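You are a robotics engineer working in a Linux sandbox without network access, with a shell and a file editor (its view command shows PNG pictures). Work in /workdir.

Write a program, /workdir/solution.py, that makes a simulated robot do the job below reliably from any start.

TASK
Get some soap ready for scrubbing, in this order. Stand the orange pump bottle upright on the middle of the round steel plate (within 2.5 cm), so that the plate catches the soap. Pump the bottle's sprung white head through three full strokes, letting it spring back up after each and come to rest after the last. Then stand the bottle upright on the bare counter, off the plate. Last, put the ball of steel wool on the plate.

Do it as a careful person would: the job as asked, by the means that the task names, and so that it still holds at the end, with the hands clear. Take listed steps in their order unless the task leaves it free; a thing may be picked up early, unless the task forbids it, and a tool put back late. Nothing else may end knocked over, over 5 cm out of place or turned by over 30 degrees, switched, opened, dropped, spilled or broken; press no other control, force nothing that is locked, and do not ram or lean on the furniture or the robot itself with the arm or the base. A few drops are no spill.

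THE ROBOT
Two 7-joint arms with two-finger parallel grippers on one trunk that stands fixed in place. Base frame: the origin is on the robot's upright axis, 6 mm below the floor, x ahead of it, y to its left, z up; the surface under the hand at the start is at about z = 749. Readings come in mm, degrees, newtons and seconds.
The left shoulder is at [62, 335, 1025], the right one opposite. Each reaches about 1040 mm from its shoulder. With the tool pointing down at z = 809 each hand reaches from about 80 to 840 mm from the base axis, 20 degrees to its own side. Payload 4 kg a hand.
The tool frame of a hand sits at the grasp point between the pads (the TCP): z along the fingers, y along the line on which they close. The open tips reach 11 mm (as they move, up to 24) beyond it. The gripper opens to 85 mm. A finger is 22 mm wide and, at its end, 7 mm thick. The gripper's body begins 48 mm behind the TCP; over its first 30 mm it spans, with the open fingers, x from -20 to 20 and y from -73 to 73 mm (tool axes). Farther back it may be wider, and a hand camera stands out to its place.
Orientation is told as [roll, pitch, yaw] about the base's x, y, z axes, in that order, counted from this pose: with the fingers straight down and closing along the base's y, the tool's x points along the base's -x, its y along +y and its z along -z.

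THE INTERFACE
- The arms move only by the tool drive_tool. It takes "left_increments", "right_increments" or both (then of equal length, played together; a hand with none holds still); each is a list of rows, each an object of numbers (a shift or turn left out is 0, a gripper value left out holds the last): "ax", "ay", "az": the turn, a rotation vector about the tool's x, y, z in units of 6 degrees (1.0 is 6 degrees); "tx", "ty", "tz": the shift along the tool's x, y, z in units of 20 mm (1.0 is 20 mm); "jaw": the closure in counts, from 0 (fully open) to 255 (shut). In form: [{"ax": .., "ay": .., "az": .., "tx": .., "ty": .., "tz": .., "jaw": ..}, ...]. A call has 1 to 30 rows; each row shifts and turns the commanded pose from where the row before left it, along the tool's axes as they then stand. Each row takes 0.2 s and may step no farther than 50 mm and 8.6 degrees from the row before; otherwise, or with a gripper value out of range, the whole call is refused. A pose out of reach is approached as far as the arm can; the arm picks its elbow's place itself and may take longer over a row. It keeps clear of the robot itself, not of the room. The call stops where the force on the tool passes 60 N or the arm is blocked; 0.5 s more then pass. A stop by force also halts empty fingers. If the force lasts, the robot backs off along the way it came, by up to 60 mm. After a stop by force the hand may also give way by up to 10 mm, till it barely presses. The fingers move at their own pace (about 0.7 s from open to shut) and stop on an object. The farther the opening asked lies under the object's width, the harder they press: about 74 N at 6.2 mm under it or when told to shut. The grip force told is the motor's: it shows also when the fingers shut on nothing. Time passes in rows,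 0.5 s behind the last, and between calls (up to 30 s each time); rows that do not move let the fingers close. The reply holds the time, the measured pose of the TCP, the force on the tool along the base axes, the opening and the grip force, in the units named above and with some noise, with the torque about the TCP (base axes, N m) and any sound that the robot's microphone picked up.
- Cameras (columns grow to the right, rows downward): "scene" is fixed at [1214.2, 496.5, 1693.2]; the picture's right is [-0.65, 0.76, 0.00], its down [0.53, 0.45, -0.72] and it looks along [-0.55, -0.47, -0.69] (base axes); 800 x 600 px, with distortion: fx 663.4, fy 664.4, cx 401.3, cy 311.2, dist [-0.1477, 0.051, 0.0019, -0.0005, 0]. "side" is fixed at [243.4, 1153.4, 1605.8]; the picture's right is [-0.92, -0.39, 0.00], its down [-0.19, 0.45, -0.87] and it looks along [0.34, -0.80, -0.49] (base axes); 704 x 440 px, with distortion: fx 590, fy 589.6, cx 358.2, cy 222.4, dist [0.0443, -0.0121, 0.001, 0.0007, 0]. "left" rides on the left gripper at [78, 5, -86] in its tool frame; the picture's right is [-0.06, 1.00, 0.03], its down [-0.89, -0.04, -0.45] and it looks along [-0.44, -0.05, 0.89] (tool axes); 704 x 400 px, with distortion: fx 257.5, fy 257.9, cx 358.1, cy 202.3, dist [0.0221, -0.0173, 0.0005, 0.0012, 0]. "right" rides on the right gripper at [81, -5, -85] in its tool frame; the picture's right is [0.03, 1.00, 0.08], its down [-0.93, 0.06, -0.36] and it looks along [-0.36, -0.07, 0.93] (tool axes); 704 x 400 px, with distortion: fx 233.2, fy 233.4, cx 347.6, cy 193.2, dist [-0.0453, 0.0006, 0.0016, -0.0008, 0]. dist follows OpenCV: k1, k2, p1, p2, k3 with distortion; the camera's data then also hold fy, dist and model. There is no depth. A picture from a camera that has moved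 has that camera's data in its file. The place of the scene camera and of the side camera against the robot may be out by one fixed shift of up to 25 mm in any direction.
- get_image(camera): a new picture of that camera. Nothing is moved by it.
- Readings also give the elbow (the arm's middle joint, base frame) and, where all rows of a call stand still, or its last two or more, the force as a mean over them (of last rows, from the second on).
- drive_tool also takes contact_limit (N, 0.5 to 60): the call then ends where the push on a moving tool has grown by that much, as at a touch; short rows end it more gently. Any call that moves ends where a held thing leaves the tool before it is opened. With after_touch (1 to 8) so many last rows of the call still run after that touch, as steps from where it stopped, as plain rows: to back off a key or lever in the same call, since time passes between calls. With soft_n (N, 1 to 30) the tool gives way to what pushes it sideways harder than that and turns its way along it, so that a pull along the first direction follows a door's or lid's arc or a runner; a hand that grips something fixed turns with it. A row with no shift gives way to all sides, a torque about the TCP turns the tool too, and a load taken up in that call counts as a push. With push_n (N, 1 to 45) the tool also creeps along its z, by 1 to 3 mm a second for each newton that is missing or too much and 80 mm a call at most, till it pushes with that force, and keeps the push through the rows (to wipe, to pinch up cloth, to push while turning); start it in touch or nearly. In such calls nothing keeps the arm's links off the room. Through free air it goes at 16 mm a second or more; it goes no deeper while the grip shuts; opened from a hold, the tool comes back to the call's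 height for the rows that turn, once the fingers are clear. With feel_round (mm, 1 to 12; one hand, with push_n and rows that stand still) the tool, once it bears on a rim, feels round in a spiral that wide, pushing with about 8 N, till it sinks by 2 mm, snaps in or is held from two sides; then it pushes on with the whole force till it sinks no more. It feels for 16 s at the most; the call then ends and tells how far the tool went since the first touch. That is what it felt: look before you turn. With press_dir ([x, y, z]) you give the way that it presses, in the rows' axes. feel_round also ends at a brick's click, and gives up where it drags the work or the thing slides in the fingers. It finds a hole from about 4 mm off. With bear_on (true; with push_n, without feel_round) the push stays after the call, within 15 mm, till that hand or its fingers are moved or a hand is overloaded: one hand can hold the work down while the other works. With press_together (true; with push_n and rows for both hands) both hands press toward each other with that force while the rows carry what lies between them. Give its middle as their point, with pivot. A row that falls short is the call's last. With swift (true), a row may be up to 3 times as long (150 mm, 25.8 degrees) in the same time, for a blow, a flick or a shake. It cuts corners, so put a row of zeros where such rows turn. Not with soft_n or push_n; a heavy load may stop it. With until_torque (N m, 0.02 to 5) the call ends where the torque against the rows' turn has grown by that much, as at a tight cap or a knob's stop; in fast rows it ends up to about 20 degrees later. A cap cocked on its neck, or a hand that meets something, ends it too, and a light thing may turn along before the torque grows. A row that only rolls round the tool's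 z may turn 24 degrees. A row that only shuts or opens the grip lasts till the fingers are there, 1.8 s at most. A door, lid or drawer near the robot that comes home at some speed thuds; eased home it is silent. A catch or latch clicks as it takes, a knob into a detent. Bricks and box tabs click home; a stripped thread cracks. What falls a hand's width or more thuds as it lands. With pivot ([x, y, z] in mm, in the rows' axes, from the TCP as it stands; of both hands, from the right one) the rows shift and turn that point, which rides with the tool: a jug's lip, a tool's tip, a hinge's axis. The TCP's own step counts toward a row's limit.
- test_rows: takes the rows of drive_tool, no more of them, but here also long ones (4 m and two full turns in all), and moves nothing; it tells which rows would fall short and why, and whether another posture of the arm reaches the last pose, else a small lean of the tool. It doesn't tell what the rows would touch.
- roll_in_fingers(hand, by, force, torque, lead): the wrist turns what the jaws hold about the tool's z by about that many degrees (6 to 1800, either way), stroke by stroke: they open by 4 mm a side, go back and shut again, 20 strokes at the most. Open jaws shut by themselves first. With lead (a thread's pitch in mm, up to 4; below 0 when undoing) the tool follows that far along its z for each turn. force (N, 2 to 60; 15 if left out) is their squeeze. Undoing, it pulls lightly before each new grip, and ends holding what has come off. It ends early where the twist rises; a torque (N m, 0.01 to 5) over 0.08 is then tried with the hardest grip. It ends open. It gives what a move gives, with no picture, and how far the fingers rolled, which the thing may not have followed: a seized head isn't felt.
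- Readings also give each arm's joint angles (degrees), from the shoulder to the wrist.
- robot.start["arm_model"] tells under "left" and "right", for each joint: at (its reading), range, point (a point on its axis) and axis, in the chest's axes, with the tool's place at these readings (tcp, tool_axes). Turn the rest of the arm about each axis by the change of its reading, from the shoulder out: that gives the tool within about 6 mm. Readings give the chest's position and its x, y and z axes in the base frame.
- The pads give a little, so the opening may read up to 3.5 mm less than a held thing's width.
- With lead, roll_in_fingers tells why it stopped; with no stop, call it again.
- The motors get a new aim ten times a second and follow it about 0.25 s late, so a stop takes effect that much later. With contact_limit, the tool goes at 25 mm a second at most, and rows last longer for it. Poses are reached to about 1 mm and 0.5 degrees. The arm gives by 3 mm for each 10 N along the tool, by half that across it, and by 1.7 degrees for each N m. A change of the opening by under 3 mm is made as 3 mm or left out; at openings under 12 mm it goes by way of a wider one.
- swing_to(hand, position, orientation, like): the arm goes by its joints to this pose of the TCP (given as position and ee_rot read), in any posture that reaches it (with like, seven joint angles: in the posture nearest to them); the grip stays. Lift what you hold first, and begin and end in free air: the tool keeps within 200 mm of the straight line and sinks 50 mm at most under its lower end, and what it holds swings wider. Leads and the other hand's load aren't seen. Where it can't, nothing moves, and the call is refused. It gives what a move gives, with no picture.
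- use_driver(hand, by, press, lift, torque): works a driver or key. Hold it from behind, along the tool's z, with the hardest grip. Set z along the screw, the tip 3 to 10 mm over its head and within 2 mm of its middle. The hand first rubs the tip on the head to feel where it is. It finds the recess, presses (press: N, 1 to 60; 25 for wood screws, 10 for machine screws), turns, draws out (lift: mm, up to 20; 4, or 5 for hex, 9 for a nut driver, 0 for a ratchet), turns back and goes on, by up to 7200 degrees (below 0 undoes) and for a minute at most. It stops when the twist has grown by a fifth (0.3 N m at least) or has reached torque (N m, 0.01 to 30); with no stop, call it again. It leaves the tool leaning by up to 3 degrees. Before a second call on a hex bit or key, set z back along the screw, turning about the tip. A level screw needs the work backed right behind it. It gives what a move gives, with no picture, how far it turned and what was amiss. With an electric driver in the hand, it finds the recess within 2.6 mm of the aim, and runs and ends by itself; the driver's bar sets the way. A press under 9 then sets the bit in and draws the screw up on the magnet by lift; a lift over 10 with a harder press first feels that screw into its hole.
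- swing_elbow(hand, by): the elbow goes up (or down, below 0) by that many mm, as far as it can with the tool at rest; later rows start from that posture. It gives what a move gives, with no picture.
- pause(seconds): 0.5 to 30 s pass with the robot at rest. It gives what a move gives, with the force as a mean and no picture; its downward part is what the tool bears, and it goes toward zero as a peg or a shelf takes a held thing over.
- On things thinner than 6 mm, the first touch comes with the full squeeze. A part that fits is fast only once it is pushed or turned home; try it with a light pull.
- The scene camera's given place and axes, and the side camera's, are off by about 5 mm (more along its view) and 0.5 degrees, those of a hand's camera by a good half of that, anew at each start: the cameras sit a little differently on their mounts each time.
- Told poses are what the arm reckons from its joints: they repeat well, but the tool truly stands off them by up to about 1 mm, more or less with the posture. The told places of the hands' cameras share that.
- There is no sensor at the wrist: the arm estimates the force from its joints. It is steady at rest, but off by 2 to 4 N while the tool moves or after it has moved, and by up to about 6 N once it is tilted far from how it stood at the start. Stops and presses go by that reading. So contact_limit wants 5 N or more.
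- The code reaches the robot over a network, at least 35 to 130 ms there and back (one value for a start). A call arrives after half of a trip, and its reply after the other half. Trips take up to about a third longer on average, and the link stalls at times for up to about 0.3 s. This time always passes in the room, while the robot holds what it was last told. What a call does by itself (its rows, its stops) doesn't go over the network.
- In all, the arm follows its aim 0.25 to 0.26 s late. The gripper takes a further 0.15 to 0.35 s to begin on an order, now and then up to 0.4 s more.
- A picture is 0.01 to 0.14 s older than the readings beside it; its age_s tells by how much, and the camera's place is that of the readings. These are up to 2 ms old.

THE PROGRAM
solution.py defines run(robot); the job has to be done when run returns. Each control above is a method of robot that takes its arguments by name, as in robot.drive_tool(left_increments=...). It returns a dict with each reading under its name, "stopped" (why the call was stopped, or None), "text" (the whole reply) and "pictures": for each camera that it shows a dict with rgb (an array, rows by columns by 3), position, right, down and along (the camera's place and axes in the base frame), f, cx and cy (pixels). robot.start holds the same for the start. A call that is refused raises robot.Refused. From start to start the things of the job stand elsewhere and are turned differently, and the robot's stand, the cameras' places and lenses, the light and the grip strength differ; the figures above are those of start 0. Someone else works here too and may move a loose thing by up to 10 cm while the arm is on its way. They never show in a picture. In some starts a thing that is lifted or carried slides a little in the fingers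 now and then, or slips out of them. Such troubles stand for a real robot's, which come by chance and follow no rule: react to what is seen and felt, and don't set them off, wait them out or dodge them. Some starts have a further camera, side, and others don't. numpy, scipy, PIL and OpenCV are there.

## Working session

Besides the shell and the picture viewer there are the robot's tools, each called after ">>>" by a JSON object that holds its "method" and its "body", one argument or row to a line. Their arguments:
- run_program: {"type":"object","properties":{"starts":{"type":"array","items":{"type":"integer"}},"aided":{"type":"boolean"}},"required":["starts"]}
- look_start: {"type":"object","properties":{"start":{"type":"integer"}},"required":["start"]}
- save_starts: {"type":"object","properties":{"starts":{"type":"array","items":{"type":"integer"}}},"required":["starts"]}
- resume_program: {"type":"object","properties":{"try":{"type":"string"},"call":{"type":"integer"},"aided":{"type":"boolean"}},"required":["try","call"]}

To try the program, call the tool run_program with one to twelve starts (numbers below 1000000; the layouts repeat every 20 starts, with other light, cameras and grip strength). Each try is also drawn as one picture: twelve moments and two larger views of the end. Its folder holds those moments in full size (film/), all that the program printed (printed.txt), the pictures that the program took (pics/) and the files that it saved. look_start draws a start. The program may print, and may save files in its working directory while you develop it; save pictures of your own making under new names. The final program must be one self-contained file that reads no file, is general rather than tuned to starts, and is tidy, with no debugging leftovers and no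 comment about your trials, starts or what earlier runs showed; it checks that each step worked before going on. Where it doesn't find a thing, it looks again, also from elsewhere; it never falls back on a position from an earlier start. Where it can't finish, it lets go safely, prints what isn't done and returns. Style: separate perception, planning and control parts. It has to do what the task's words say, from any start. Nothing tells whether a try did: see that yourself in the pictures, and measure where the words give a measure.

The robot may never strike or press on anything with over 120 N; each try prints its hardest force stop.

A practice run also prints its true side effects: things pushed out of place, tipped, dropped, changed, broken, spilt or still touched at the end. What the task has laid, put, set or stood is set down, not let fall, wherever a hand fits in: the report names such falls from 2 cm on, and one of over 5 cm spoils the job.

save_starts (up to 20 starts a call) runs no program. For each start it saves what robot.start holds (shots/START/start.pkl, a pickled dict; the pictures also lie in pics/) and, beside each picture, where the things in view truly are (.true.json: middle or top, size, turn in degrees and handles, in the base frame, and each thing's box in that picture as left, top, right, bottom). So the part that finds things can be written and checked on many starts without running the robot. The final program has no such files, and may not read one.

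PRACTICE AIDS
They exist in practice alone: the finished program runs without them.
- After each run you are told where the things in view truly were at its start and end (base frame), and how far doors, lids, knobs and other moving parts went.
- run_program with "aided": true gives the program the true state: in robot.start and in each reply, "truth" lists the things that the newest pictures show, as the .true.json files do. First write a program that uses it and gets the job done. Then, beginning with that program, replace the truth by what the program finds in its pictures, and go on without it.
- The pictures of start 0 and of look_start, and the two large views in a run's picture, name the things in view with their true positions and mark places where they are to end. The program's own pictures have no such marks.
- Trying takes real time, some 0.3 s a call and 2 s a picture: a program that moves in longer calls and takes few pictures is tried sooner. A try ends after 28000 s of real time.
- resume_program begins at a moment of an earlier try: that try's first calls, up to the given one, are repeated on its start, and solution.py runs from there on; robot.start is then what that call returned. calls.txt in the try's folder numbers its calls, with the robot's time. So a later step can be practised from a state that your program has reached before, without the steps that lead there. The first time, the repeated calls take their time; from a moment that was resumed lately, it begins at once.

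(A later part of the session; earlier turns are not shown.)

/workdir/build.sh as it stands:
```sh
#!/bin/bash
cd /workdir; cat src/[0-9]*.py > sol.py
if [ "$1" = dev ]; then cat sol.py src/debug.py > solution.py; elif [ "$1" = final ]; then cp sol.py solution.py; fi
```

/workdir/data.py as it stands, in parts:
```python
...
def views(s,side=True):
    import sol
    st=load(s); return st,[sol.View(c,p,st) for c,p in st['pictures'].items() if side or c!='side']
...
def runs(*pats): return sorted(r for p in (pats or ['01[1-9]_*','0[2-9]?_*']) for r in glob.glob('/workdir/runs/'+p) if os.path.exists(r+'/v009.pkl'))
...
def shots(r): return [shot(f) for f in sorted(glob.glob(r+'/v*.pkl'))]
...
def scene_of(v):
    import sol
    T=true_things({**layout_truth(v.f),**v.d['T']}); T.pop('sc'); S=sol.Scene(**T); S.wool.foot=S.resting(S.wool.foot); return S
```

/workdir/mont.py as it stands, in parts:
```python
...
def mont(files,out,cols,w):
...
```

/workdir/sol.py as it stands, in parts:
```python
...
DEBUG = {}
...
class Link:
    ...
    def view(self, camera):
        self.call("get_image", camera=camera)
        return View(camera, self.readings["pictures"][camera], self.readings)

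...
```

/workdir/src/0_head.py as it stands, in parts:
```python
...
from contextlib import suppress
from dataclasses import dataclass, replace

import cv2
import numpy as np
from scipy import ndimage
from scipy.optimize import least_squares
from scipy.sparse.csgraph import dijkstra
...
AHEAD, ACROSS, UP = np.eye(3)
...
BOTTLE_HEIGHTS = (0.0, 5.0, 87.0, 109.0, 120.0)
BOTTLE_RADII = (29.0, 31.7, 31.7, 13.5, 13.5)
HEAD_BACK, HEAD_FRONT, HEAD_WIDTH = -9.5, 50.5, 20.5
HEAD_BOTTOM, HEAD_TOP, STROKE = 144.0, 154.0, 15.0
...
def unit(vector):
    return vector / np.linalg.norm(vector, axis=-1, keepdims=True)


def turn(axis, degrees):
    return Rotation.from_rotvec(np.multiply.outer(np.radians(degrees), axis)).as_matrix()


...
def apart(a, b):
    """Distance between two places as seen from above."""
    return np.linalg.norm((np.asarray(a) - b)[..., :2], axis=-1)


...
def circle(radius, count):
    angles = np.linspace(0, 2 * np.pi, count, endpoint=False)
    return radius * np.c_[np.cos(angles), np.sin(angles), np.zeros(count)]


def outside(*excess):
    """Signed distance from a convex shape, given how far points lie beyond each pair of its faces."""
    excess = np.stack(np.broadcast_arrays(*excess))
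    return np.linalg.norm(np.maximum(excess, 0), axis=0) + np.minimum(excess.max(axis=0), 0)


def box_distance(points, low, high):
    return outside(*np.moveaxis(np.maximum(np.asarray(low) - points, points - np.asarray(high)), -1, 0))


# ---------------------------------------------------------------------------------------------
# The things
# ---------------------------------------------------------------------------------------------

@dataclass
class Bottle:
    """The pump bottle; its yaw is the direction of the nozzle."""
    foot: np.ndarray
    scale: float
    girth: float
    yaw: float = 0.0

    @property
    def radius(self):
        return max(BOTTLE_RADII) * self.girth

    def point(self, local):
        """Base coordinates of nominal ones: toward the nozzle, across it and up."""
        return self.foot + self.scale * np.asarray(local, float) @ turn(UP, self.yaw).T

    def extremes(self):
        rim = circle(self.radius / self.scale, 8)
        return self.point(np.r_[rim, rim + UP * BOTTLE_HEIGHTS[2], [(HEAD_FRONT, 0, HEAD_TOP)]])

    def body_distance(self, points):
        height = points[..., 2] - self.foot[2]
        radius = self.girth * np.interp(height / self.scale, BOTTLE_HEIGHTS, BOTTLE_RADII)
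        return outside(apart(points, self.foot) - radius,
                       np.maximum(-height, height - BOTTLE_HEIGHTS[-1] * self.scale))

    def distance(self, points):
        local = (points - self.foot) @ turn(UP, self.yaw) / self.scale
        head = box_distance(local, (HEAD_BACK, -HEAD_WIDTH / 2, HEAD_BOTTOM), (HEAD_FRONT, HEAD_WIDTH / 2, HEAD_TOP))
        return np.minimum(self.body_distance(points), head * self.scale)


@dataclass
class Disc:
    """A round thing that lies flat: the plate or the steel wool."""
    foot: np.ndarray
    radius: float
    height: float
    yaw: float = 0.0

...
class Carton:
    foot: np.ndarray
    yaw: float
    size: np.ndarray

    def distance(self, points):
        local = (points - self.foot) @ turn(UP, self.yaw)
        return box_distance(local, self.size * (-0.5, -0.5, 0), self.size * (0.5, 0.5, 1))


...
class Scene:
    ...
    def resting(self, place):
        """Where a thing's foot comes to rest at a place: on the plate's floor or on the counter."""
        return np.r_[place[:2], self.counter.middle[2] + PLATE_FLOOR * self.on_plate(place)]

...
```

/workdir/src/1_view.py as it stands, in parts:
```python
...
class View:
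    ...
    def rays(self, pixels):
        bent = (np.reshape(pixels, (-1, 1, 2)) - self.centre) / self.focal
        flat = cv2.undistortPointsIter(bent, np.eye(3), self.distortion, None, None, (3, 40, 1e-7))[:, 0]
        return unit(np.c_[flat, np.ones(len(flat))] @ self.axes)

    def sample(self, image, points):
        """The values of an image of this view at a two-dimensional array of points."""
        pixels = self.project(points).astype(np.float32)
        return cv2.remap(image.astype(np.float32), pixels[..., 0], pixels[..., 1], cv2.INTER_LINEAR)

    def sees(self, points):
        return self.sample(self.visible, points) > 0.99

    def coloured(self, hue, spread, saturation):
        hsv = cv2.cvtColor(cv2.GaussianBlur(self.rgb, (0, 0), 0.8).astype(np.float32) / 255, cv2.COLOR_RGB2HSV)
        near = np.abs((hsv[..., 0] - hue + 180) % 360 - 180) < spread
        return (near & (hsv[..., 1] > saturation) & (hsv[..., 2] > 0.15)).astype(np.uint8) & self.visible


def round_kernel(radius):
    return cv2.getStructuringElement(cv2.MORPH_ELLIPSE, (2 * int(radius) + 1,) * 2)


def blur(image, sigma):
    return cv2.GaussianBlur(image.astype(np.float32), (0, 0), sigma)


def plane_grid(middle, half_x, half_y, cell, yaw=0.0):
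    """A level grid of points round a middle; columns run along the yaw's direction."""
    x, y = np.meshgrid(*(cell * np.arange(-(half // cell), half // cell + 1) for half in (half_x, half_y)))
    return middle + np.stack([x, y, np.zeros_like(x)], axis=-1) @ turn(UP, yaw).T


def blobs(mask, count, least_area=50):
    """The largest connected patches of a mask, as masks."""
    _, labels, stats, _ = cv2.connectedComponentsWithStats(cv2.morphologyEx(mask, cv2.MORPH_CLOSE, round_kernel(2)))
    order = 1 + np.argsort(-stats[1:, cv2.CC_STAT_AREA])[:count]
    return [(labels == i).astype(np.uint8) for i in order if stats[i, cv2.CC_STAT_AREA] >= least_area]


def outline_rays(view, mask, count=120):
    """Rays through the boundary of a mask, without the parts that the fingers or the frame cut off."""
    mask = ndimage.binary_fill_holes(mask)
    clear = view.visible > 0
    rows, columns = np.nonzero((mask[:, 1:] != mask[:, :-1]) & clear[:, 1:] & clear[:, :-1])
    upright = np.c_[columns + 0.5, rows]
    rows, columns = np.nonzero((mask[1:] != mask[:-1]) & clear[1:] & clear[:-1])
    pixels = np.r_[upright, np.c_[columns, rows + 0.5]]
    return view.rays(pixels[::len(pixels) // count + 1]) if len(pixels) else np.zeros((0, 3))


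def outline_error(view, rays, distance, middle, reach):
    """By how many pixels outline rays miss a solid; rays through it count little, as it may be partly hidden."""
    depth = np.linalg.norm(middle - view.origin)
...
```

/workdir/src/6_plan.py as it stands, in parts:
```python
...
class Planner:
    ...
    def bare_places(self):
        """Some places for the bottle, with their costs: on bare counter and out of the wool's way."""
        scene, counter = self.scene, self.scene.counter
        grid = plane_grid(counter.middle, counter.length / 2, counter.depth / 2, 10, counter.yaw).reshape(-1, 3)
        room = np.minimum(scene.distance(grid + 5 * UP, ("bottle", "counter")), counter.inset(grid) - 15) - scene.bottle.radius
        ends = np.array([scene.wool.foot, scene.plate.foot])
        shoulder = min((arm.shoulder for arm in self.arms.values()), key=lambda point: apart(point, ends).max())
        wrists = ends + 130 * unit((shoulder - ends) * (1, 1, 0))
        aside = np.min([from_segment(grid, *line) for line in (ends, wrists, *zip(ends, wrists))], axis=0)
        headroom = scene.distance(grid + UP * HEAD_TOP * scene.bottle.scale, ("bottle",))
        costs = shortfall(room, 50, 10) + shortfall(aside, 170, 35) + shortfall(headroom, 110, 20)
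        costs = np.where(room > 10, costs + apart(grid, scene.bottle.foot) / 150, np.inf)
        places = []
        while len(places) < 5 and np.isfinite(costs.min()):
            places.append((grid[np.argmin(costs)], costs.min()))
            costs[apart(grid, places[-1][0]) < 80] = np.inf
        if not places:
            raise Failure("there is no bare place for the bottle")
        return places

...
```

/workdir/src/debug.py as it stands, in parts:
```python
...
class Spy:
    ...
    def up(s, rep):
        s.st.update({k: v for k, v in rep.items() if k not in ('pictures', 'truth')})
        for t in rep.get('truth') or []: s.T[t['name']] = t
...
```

View /workdir/m1.png

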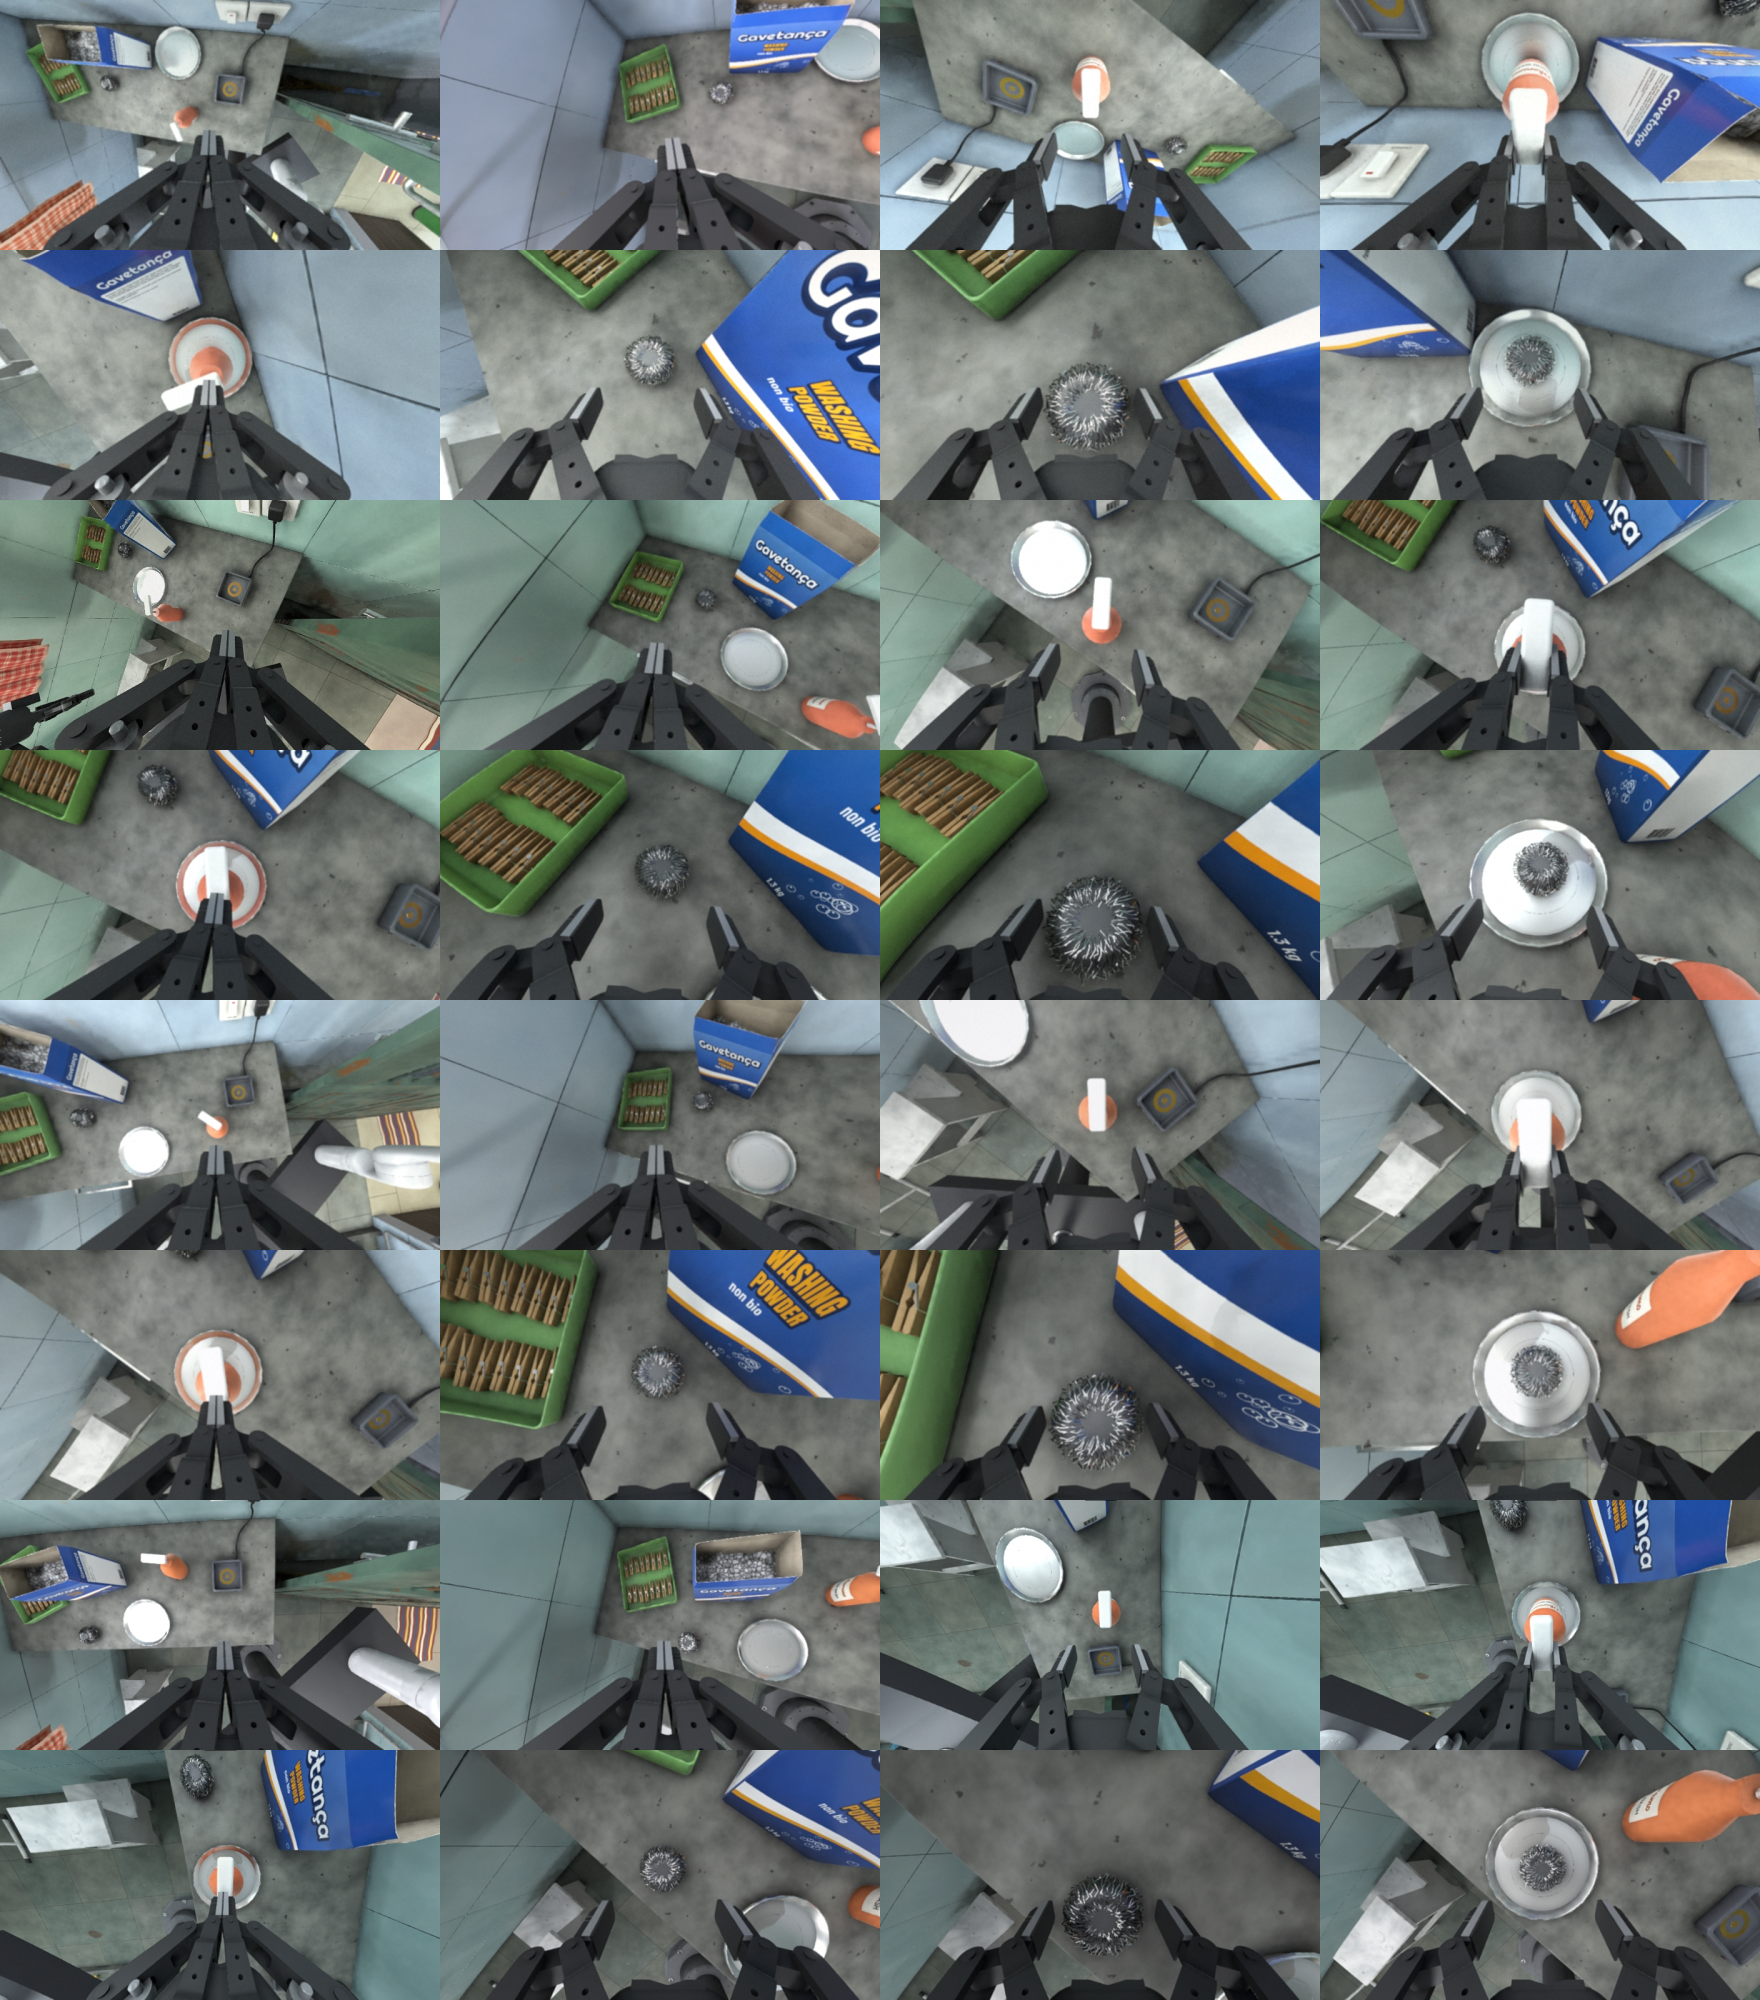

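```bash
cd /workdir && cp -r src src_old1 && python - <<'E'
p='src/0_head.py'; s=open(p).read()
s=s.replace("import least_squares","import minimize")
a=s.index("@dataclass\nclass Bottle"); b=s.index("@dataclass\nclass Disc")
s=s[:a]+'''@dataclass
class Bottle:
    """The pump bottle. Its yaw is the nozzle's direction and its lean a rotation vector, both in degrees."""
    foot: np.ndarray
    scale: float
    girth: float
    yaw: float = 0.0
    lean: tuple = (0.0, 0.0, 0.0)

    @property
    def radius(self):
        return max(BOTTLE_RADII) * self.girth

    @property
    def axes(self):
        return Rotation.from_rotvec(self.lean, degrees=True).as_matrix() @ turn(UP, self.yaw)

    def point(self, local):
        """Base coordinates of nominal ones: toward the nozzle, across it and up."""
        return self.foot + self.scale * np.asarray(local, float) @ self.axes.T

    def solids(self):
        """Convex pieces, each with the number of its colour: the orange body, then the white head."""
        rings = self.point(BOTTLE_RINGS * (self.girth, self.girth, self.scale) / self.scale)
        return [(0, np.vstack(rings[:-1])), (0, np.vstack(rings[-2:])), (1, self.point(box_corners(*HEAD_BOX)))]

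    def extremes(self):
        rim = circle(self.radius / self.scale, 8)
        return self.point(np.r_[rim, rim + UP * BOTTLE_HEIGHTS[2], [(HEAD_FRONT, 0, HEAD_TOP)]])

    def distance(self, points):
        local = (points - self.foot) @ self.axes / self.scale
        height = local[..., 2]
        radius = self.girth / self.scale * np.interp(height, BOTTLE_HEIGHTS, BOTTLE_RADII)
        body = outside(apart(local, 0) - radius, np.maximum(-height, height - BOTTLE_HEIGHTS[-1]))
        return self.scale * np.minimum(body, box_distance(local, *HEAD_BOX))


'''+s[b:]
s=s.replace('''def box_distance(''','''def box_corners(low, high):
    return np.array(list(itertools.product(*zip(low, high))))


def box_distance(''')
s=s.replace('''# The things
# ---------------------------------------------------------------------------------------------
''','''# The things
# ---------------------------------------------------------------------------------------------

BOTTLE_RINGS = np.array([circle(radius, 24) + UP * height for height, radius in zip(BOTTLE_HEIGHTS, BOTTLE_RADII)])
HEAD_BOX = (HEAD_BACK, -HEAD_WIDTH / 2, HEAD_BOTTOM), (HEAD_FRONT, HEAD_WIDTH / 2, HEAD_TOP)

''')
s=s.replace('''    size: np.ndarray

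''','''    size: np.ndarray

    def solids(self):
        return [(0, self.foot + box_corners((-0.5, -0.5, 0), (0.5, 0.5, 1)) * self.size @ turn(UP, self.yaw).T)]

''')
open(p,'w').write(s)
p='src/1_view.py'; s=open(p).read()
a=s.index("    def coloured(self"); b=s.index("def round_kernel")
s=s[:a]+'''    def coloured(self, hue, spread, saturation):
        """How well each pixel has a strong colour, from 0 to 1."""
        hsv = cv2.cvtColor(blur(self.rgb, 0.7) / 255, cv2.COLOR_RGB2HSV)
        off = np.abs((hsv[..., 0] - hue + 180) % 360 - 180)
        return ramp(off, spread + 4, spread - 4) * ramp(hsv[..., 1], *saturation) * ramp(hsv[..., 2], 0.1, 0.2) * self.visible

    @cached_property
    def orange(self):
        return self.coloured(hue=11, spread=19, saturation=(0.24, 0.44))

    @cached_property
    def blue(self):
        return self.coloured(hue=222, spread=24, saturation=(0.48, 0.64))


class Window:
    """A square piece of a view round a place, in which the outlines of solids are scored."""

    def __init__(self, view, middle, half, cell, evidence):
        along = unit(middle - view.origin)
        right = unit(np.cross(view.axes[1], along))
        self.origin, self.axes = view.origin, np.array([right, np.cross(along, right), along])
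        self.zoom, self.centre = np.linalg.norm(middle - view.origin) / cell, int(half // cell)
        grid = middle + plane_grid(0, half, half, cell) @ self.axes
        self.visible = view.sees(grid).astype(np.float32)
        self.gains = [gain * self.visible for gain in evidence(view, grid)]
        self.weight = cell ** 2 * (1.0 if view.on_hand else 0.2)

    def masks(self, solids):
        canvas = np.zeros(self.visible.shape, np.uint8)
        for colour, points in solids:
            local = (points - self.origin) @ self.axes.T
            pixels = local[:, :2] / np.maximum(local[:, 2:], 10) * self.zoom + self.centre
            cv2.fillConvexPoly(canvas, cv2.convexHull((16 * pixels).astype(np.int32)), colour + 1, shift=4)
        return [canvas == colour + 1 for colour in range(len(self.gains))]

    def score(self, solids):
        return self.weight * sum(float(gain[mask].sum()) for gain, mask in zip(self.gains, self.masks(solids)))


def score(windows, thing):
    solids = thing.solids()
    return sum(window.score(solids) for window in windows)


def agreement(windows, thing):
    """The mean gain over what is visible of a thing's first colour."""
    masks = [(window, window.masks(thing.solids())[0]) for window in windows]
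    return (sum(window.weight * window.gains[0][mask].sum() for window, mask in masks)
            / (sum(window.weight * window.visible[mask].sum() for window, mask in masks) + 100))


def climb(merit, steps):
    """The nearby changes, of about the sizes given, that make a merit largest."""
    steps = np.array(steps, float)
    options = {"initial_simplex": np.vstack([np.zeros(len(steps)), np.eye(len(steps))]), "xatol": 0.03, "fatol": np.inf}
    return steps * minimize(lambda change: -merit(change * steps), 0 * steps, method="Nelder-Mead", options=options).x


def ramp(value, none, full):
    return np.clip((value - none) / (full - none), 0, 1)


'''+s[b:]
a=s.index("def blobs(")
s=s[:a]+'''def patch_middles(mask, count):
    """The middles of the largest connected patches of a mask."""
    closed = cv2.morphologyEx(mask.astype(np.uint8), cv2.MORPH_CLOSE, round_kernel(4))
    _, _, stats, middles = cv2.connectedComponentsWithStats(closed)
    areas = stats[1:, cv2.CC_STAT_AREA]
    return [middles[1 + index] for index in np.argsort(-areas)[:count] if areas[index] > 50]


def peaks(values, grid, count, spacing):
    """The places of the highest values, no two of them close together, each with its value."""
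    values, grid, found = np.array(values, float).ravel(), grid.reshape(-1, 3), []
    while len(found) < count and np.isfinite(values.max()):
        found.append((grid[np.argmax(values)], values.max()))
        values[apart(grid, found[-1][0]) < spacing] = -np.inf
    return found


'''
open(p,'w').write(s)
p='src/0_head.py'; s=open(p).read()
s=s.replace("from dataclasses import dataclass, replace\n","from dataclasses import dataclass, replace\nfrom functools import cached_property\n")
open(p,'w').write(s)
p='src/6_plan.py'; s=open(p).read()
a=s.index("        costs = np.where(room > 10"); b=s.index("        if not places:")
s=s[:a]+'''        costs = np.where(room > 10, costs + apart(grid, scene.bottle.foot) / 150, np.inf)
        places = [(place, -value) for place, value in peaks(-costs, grid, 5, 80)]
'''+s[b:]
open(p,'w').write(s)
E
cat > src/2_bottle.py <<'E'
def bottle_evidence(view, grid):
    """The gains for showing the body and the head at each point; the body's label is white too."""
    orange, pale = view.sample(view.orange, grid), view.sample(view.rgb.min(axis=2), grid)
    brightest = np.percentile(pale, 99.5) + 1
    white = ramp(pale, 0.62 * brightest, 0.85 * brightest)
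    return [np.maximum(2 * orange, 0.7 * white) - 1, 1.6 * white * (1 - orange) - 0.8]


def bottle_windows(views, bottle, cell=1.0):
    return [Window(view, bottle.point((0, 0, 85)), 125 * bottle.scale, cell, bottle_evidence) for view in views]


def best_yaw(windows, bottle):
    """The bottle with its nozzle turned to where it fits best; in doubt it stays as it is."""
    angle = max(range(-180, 180, 15), key=lambda by: score(windows, replace(bottle, yaw=bottle.yaw + by)) - min(abs(by), 60))
    return replace(bottle, yaw=bottle.yaw + angle)


def size_bottle(views, guess):
    """Fit an upright bottle's place, height and size to several views."""
    def changed(by):
        return Bottle(guess.foot + by[:3] - 80 * by[3] * UP, guess.scale + by[3], guess.girth + by[4], guess.yaw + by[5])

    for step in (10, 4):
        windows = bottle_windows(views, guess)
        guess = best_yaw(windows, guess)
        guess = changed(climb(lambda by: score(windows, changed(by)), step * np.array([1, 1, 1, 0.01, 0.01, 1.5])))
    return guess


def find_bottle(views, lowest, highest):
    """Find an upright bottle of unknown size, its foot between two heights, where orange patches agree."""
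    sights = [(view.origin, view.rays(middle)[0]) for view in views for middle in patch_middles(view.orange > 0.8, 4)]
    feet = []
    for (first, ray_a), (second, ray_b) in itertools.combinations(sights, 2):
        depths = np.linalg.lstsq(np.c_[ray_a, -ray_b], second - first, rcond=None)[0]
        a, b = first + depths[0] * ray_a, second + depths[1] * ray_b
        foot = (a + b) / 2 - 58 * UP
        meet = np.linalg.norm(first - second) > 80 and depths.min() > 80 and np.linalg.norm(a - b) < 60
        if meet and lowest < foot[2] < highest and foot[0] > 0 and all(np.linalg.norm(foot - old) > 15 for old in feet):
            feet.append(foot)
    guesses = [Bottle(foot, 1.05, 1.05) for foot in feet]
    for guess in sorted(guesses, key=lambda guess: -agreement(bottle_windows(views, guess, 4.0), guess))[:2]:
        bottle = size_bottle(views, guess)
        witnesses = sum(agreement([window], bottle) > 0.3 for window in bottle_windows(views, bottle))
        if witnesses > 1 and 0.75 < bottle.scale < 1.35:
            return bottle
    return None


def orange_places(views, scene, grid, height):
    """The places on a grid over which the views show most orange at a height."""
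    spread = 0.6 * scene.bottle.radius / np.linalg.norm(grid[0, 0] - grid[0, 1])
    return [place for place, _ in peaks(blur(sum(view.sample(view.orange, grid + height * UP) for view in views), spread),
                                        grid, 2, 45)]


def find_standing_bottle(views, scene, grid):
    """Find the bottle, whose size is known, standing where it was or anywhere on a grid."""
    def fitted(foot):
        def changed(by):
            return replace(guess, foot=scene.resting(guess.foot[:2] + by[:2]), yaw=guess.yaw + by[2])

        guess = replace(scene.bottle, foot=scene.resting(foot), lean=(0, 0, 0))
        windows = bottle_windows(views, guess)
        for step in (8, 3):
            guess = best_yaw(windows, guess)
            guess = changed(climb(lambda by: score(windows, changed(by)) - abs(by[2]), (step, step, 1.5 * step)))
        return score(windows, guess), agreement(windows, guess), guess

    places = [scene.bottle.foot, *orange_places(views, scene, grid, 60 * scene.bottle.scale)]
    _, quality, bottle = max(map(fitted, places), key=lambda fit: fit[0])
    DEBUG["bottle"] = quality
    return bottle if quality > 0.4 else None


def find_held_bottle(view, bottle):
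    """The bottle as it hangs in the fingers, where it may have slid."""
    windows = bottle_windows([view], bottle)
    shift = climb(lambda by: score(windows, replace(bottle, foot=bottle.foot + by)) - 5 * np.linalg.norm(by), (4, 4, -6))
    return replace(bottle, foot=bottle.foot + shift)


E
sed -i 's/return np.linalg.norm((np.asarray(a) - b)\[..., :2\], axis=-1)/return np.linalg.norm(np.asarray(a)[..., :2] - np.asarray(b)[..., :2], axis=-1)/; s/apart(local, 0)/apart(local, (0, 0))/' src/0_head.py
./build.sh; cat > t_b.py <<'E'
from data import *; import sol,time,sys
from multiprocessing import Pool
from dataclasses import replace
np.set_printoptions(precision=1,suppress=True,linewidth=200)
def err(b,t): return np.r_[b.foot-t.foot,(b.yaw-t.yaw+180)%360-180,100*(b.scale-t.scale),100*(b.girth-t.girth)] if b else np.full(6,99.)
def f(r):
    V=shots(r); t=scene_of(V[0]).bottle; z=min(V[0].d['st'][h+'_position'][2] for h in sol.HANDS); t0=time.time()
    b=sol.find_bottle([v for v in V[:6] if v.d['cam']!='side'],z-560,z-120); t1=time.time(); b2=sol.size_bottle([v for v in V[:9] if v.on_hand],b or t)
    return r,np.r_[err(b,t),t1-t0],np.r_[err(b2,t),time.time()-t1]
R=Pool(2).map(f,runs())
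for k in(1,2):
    E=np.array([r[k] for r in R]); print(np.percentile(E,[0,15,50,85,100],axis=0))
    for r in R:
        if np.abs(r[k][:4]).max()>(20,8)[k-1]: print(r[0][-12:],r[k])
E
export OMP_NUM_THREADS=1; python t_b.py
```

```text
[[-150.5   -1.3   -9.6 -143.2  -22.6  -13.8    0. ]
 [  -3.1   -0.9   -7.6   -6.4   -9.8   -8.6    0.5]
 [   0.1    2.    -1.9    0.7    1.3   -3.1    0.6]
 [  29.6  612.   168.9   50.6    3.5  148.6    0.8]
 [ 247.3  785.6  257.   148.3   99.   248.6    1. ]]
s/012_start9 [99. 99. 99. 99. 99. 99.  0.]
/013_start11 [-131.8  561.9  248.1 -118.   -22.6  131.5    0.8]
/013_start15 [-150.5  673.2  257.   112.5  -20.4  169.6    0.6]
s/013_start5 [ 247.3  775.2  166.9 -143.2    2.9  211.4    0.7]
s/013_start7 [ 59.3 785.6 171.3 148.3  -8.4 248.6   0.7]
[[-152.6   -0.8   -8.1 -137.5   -2.1  -12.4    0.4]
 [  -3.7   -0.2   -5.8   -1.6   -1.    -9.7    0.4]
 [   0.1    1.9    0.2    0.3    0.7   -2.9    0.5]
 [   3.4  603.1  168.2    1.7    6.2  162.2    0.5]
 [ 246.1  783.3  266.5  132.6   20.4  265.9    0.5]]
/013_start11 [-149.6  548.5  266.5 -118.8   20.4  156.7    0.5]
/013_start15 [-152.6  669.9  260.5   95.2   -1.7  168.9    0.4]
/013_start28 [-2.2 -0.1 -8.1  0.2  1.3 -1.3  0.4]
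s/013_start5 [ 246.1  774.9  161.4 -137.5   11.   214.2    0.5]
s/013_start7 [ 50.7 783.3 176.4 132.6  19.6 265.9   0.5]
```

```bash
cd /workdir && python - <<'E'
p='src/2_bottle.py'; s=open(p).read()
s=s.replace('''    guesses = [Bottle(foot, 1.05, 1.05) for foot in feet]
    for guess in sorted(guesses, key=lambda guess: -agreement(bottle_windows(views, guess, 4.0), guess))[:2]:
        bottle = size_bottle(views, guess)
        witnesses = sum(agreement([window], bottle) > 0.3 for window in bottle_windows(views, bottle))
        if witnesses > 1 and 0.75 < bottle.scale < 1.35:
            return bottle
    return None
''','''    guesses = [Bottle(foot, 1.05, 1.05) for foot in feet]
    for guess in sorted(guesses, key=lambda guess: -prominence(bottle_windows(views, guess, 3.0), guess))[:3]:
        bottle = size_bottle(views, guess)
        witnesses = sum(agreement([window], bottle) > 0.3 for window in bottle_windows(views, bottle))
        if witnesses > 1 and 0.75 < bottle.scale < 1.35 and abs(bottle.girth - bottle.scale) < 0.2:
            return bottle
    return None
''').replace('''def find_bottle(''','''def prominence(windows, bottle):
    """How much more orange the bottle's place is than its surroundings."""
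    return agreement(windows, bottle) - agreement(windows, replace(bottle, girth=2.5 * bottle.girth))


def find_bottle(''')
open(p,'w').write(s)
E
./build.sh; sed -i 's/100\*(b.girth-t.girth)\] if b else np.full(6,99.)/100*(b.girth-t.girth),b.point((0,0,154))[2]-t.point((0,0,154))[2]] if b else np.full(7,99.)/' t_b.py; export OMP_NUM_THREADS=1; python t_b.py; cat > show.py <<'E'
from data import *; import sol,cv2
def overlay(v,things,mid,half=125,cell=1.0):
    w=sol.Window(v,mid,half,cell,lambda v,g:[v.sample(v.rgb[...,i],g) for i in(2,1,0)]); im=np.dstack(w.gains).astype(np.uint8).copy()
    for t,col in zip(things,((0,255,0),(255,0,255))):
        if t is None: continue
        for m in w.masks(t.solids() if hasattr(t,'solids') else [(0,np.r_[t.foot+sol.circle(t.radius,24)+t.height*sol.UP*(1 if t.radius>50 else .5)])])[:2]: cv2.drawContours(im,cv2.findContours(m.astype(np.uint8),1,1)[0],-1,col,1)
    return im
E
python -c "
from show import *; from mont import mont
ims=[]
for r in ['013_start28','013_start15','013_start7']:
    V=[v for v in shots('runs/'+r)[:9] if v.on_hand]; t=scene_of(V[0]).bottle; b=sol.size_bottle(V,t)
    for v in V[2:6]: ims+=[overlay(v,[t,b],t.point((0,0,85))),cv2.cvtColor((127+127*sol.bottle_windows([v],t)[0].gains[0]).astype(np.uint8),8)]
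mont(ims,'m1.png',8,210)"
```

```text
[[ -5.   -7.9  -9.6  -8.5 -11.6 -12.7 -19.2   0. ]
 [ -3.1  -1.3  -7.4  -5.3  -1.9  -8.6  -6.6   0.6]
 [ -0.3  -0.2  -5.    0.7   1.4  -5.   -2.1   0.6]
 [  2.5   5.4   1.6   5.9   4.2  -1.    2.2   0.7]
 [ 99.   99.   99.   99.   99.   99.   99.    1.1]]
s/012_start9 [99. 99. 99. 99. 99. 99. 99.  0.]
[[ -4.9  -5.   -8.1  -4.1  -4.3 -12.4 -10.7   0.4]
 [ -2.9  -0.7  -5.8  -0.4  -1.   -9.7  -5.6   0.4]
 [ -0.3   0.6  -3.4   0.3   0.3  -4.2  -1.4   0.4]
 [  2.    2.3   4.    1.4   1.7  -1.7   3.4   0.5]
 [  4.3   3.2   6.9   2.    2.4   3.7   6.6   0.5]]
/013_start28 [-2.2 -0.1 -8.1  0.2  1.3 -1.3 -6.2  0.4]
```

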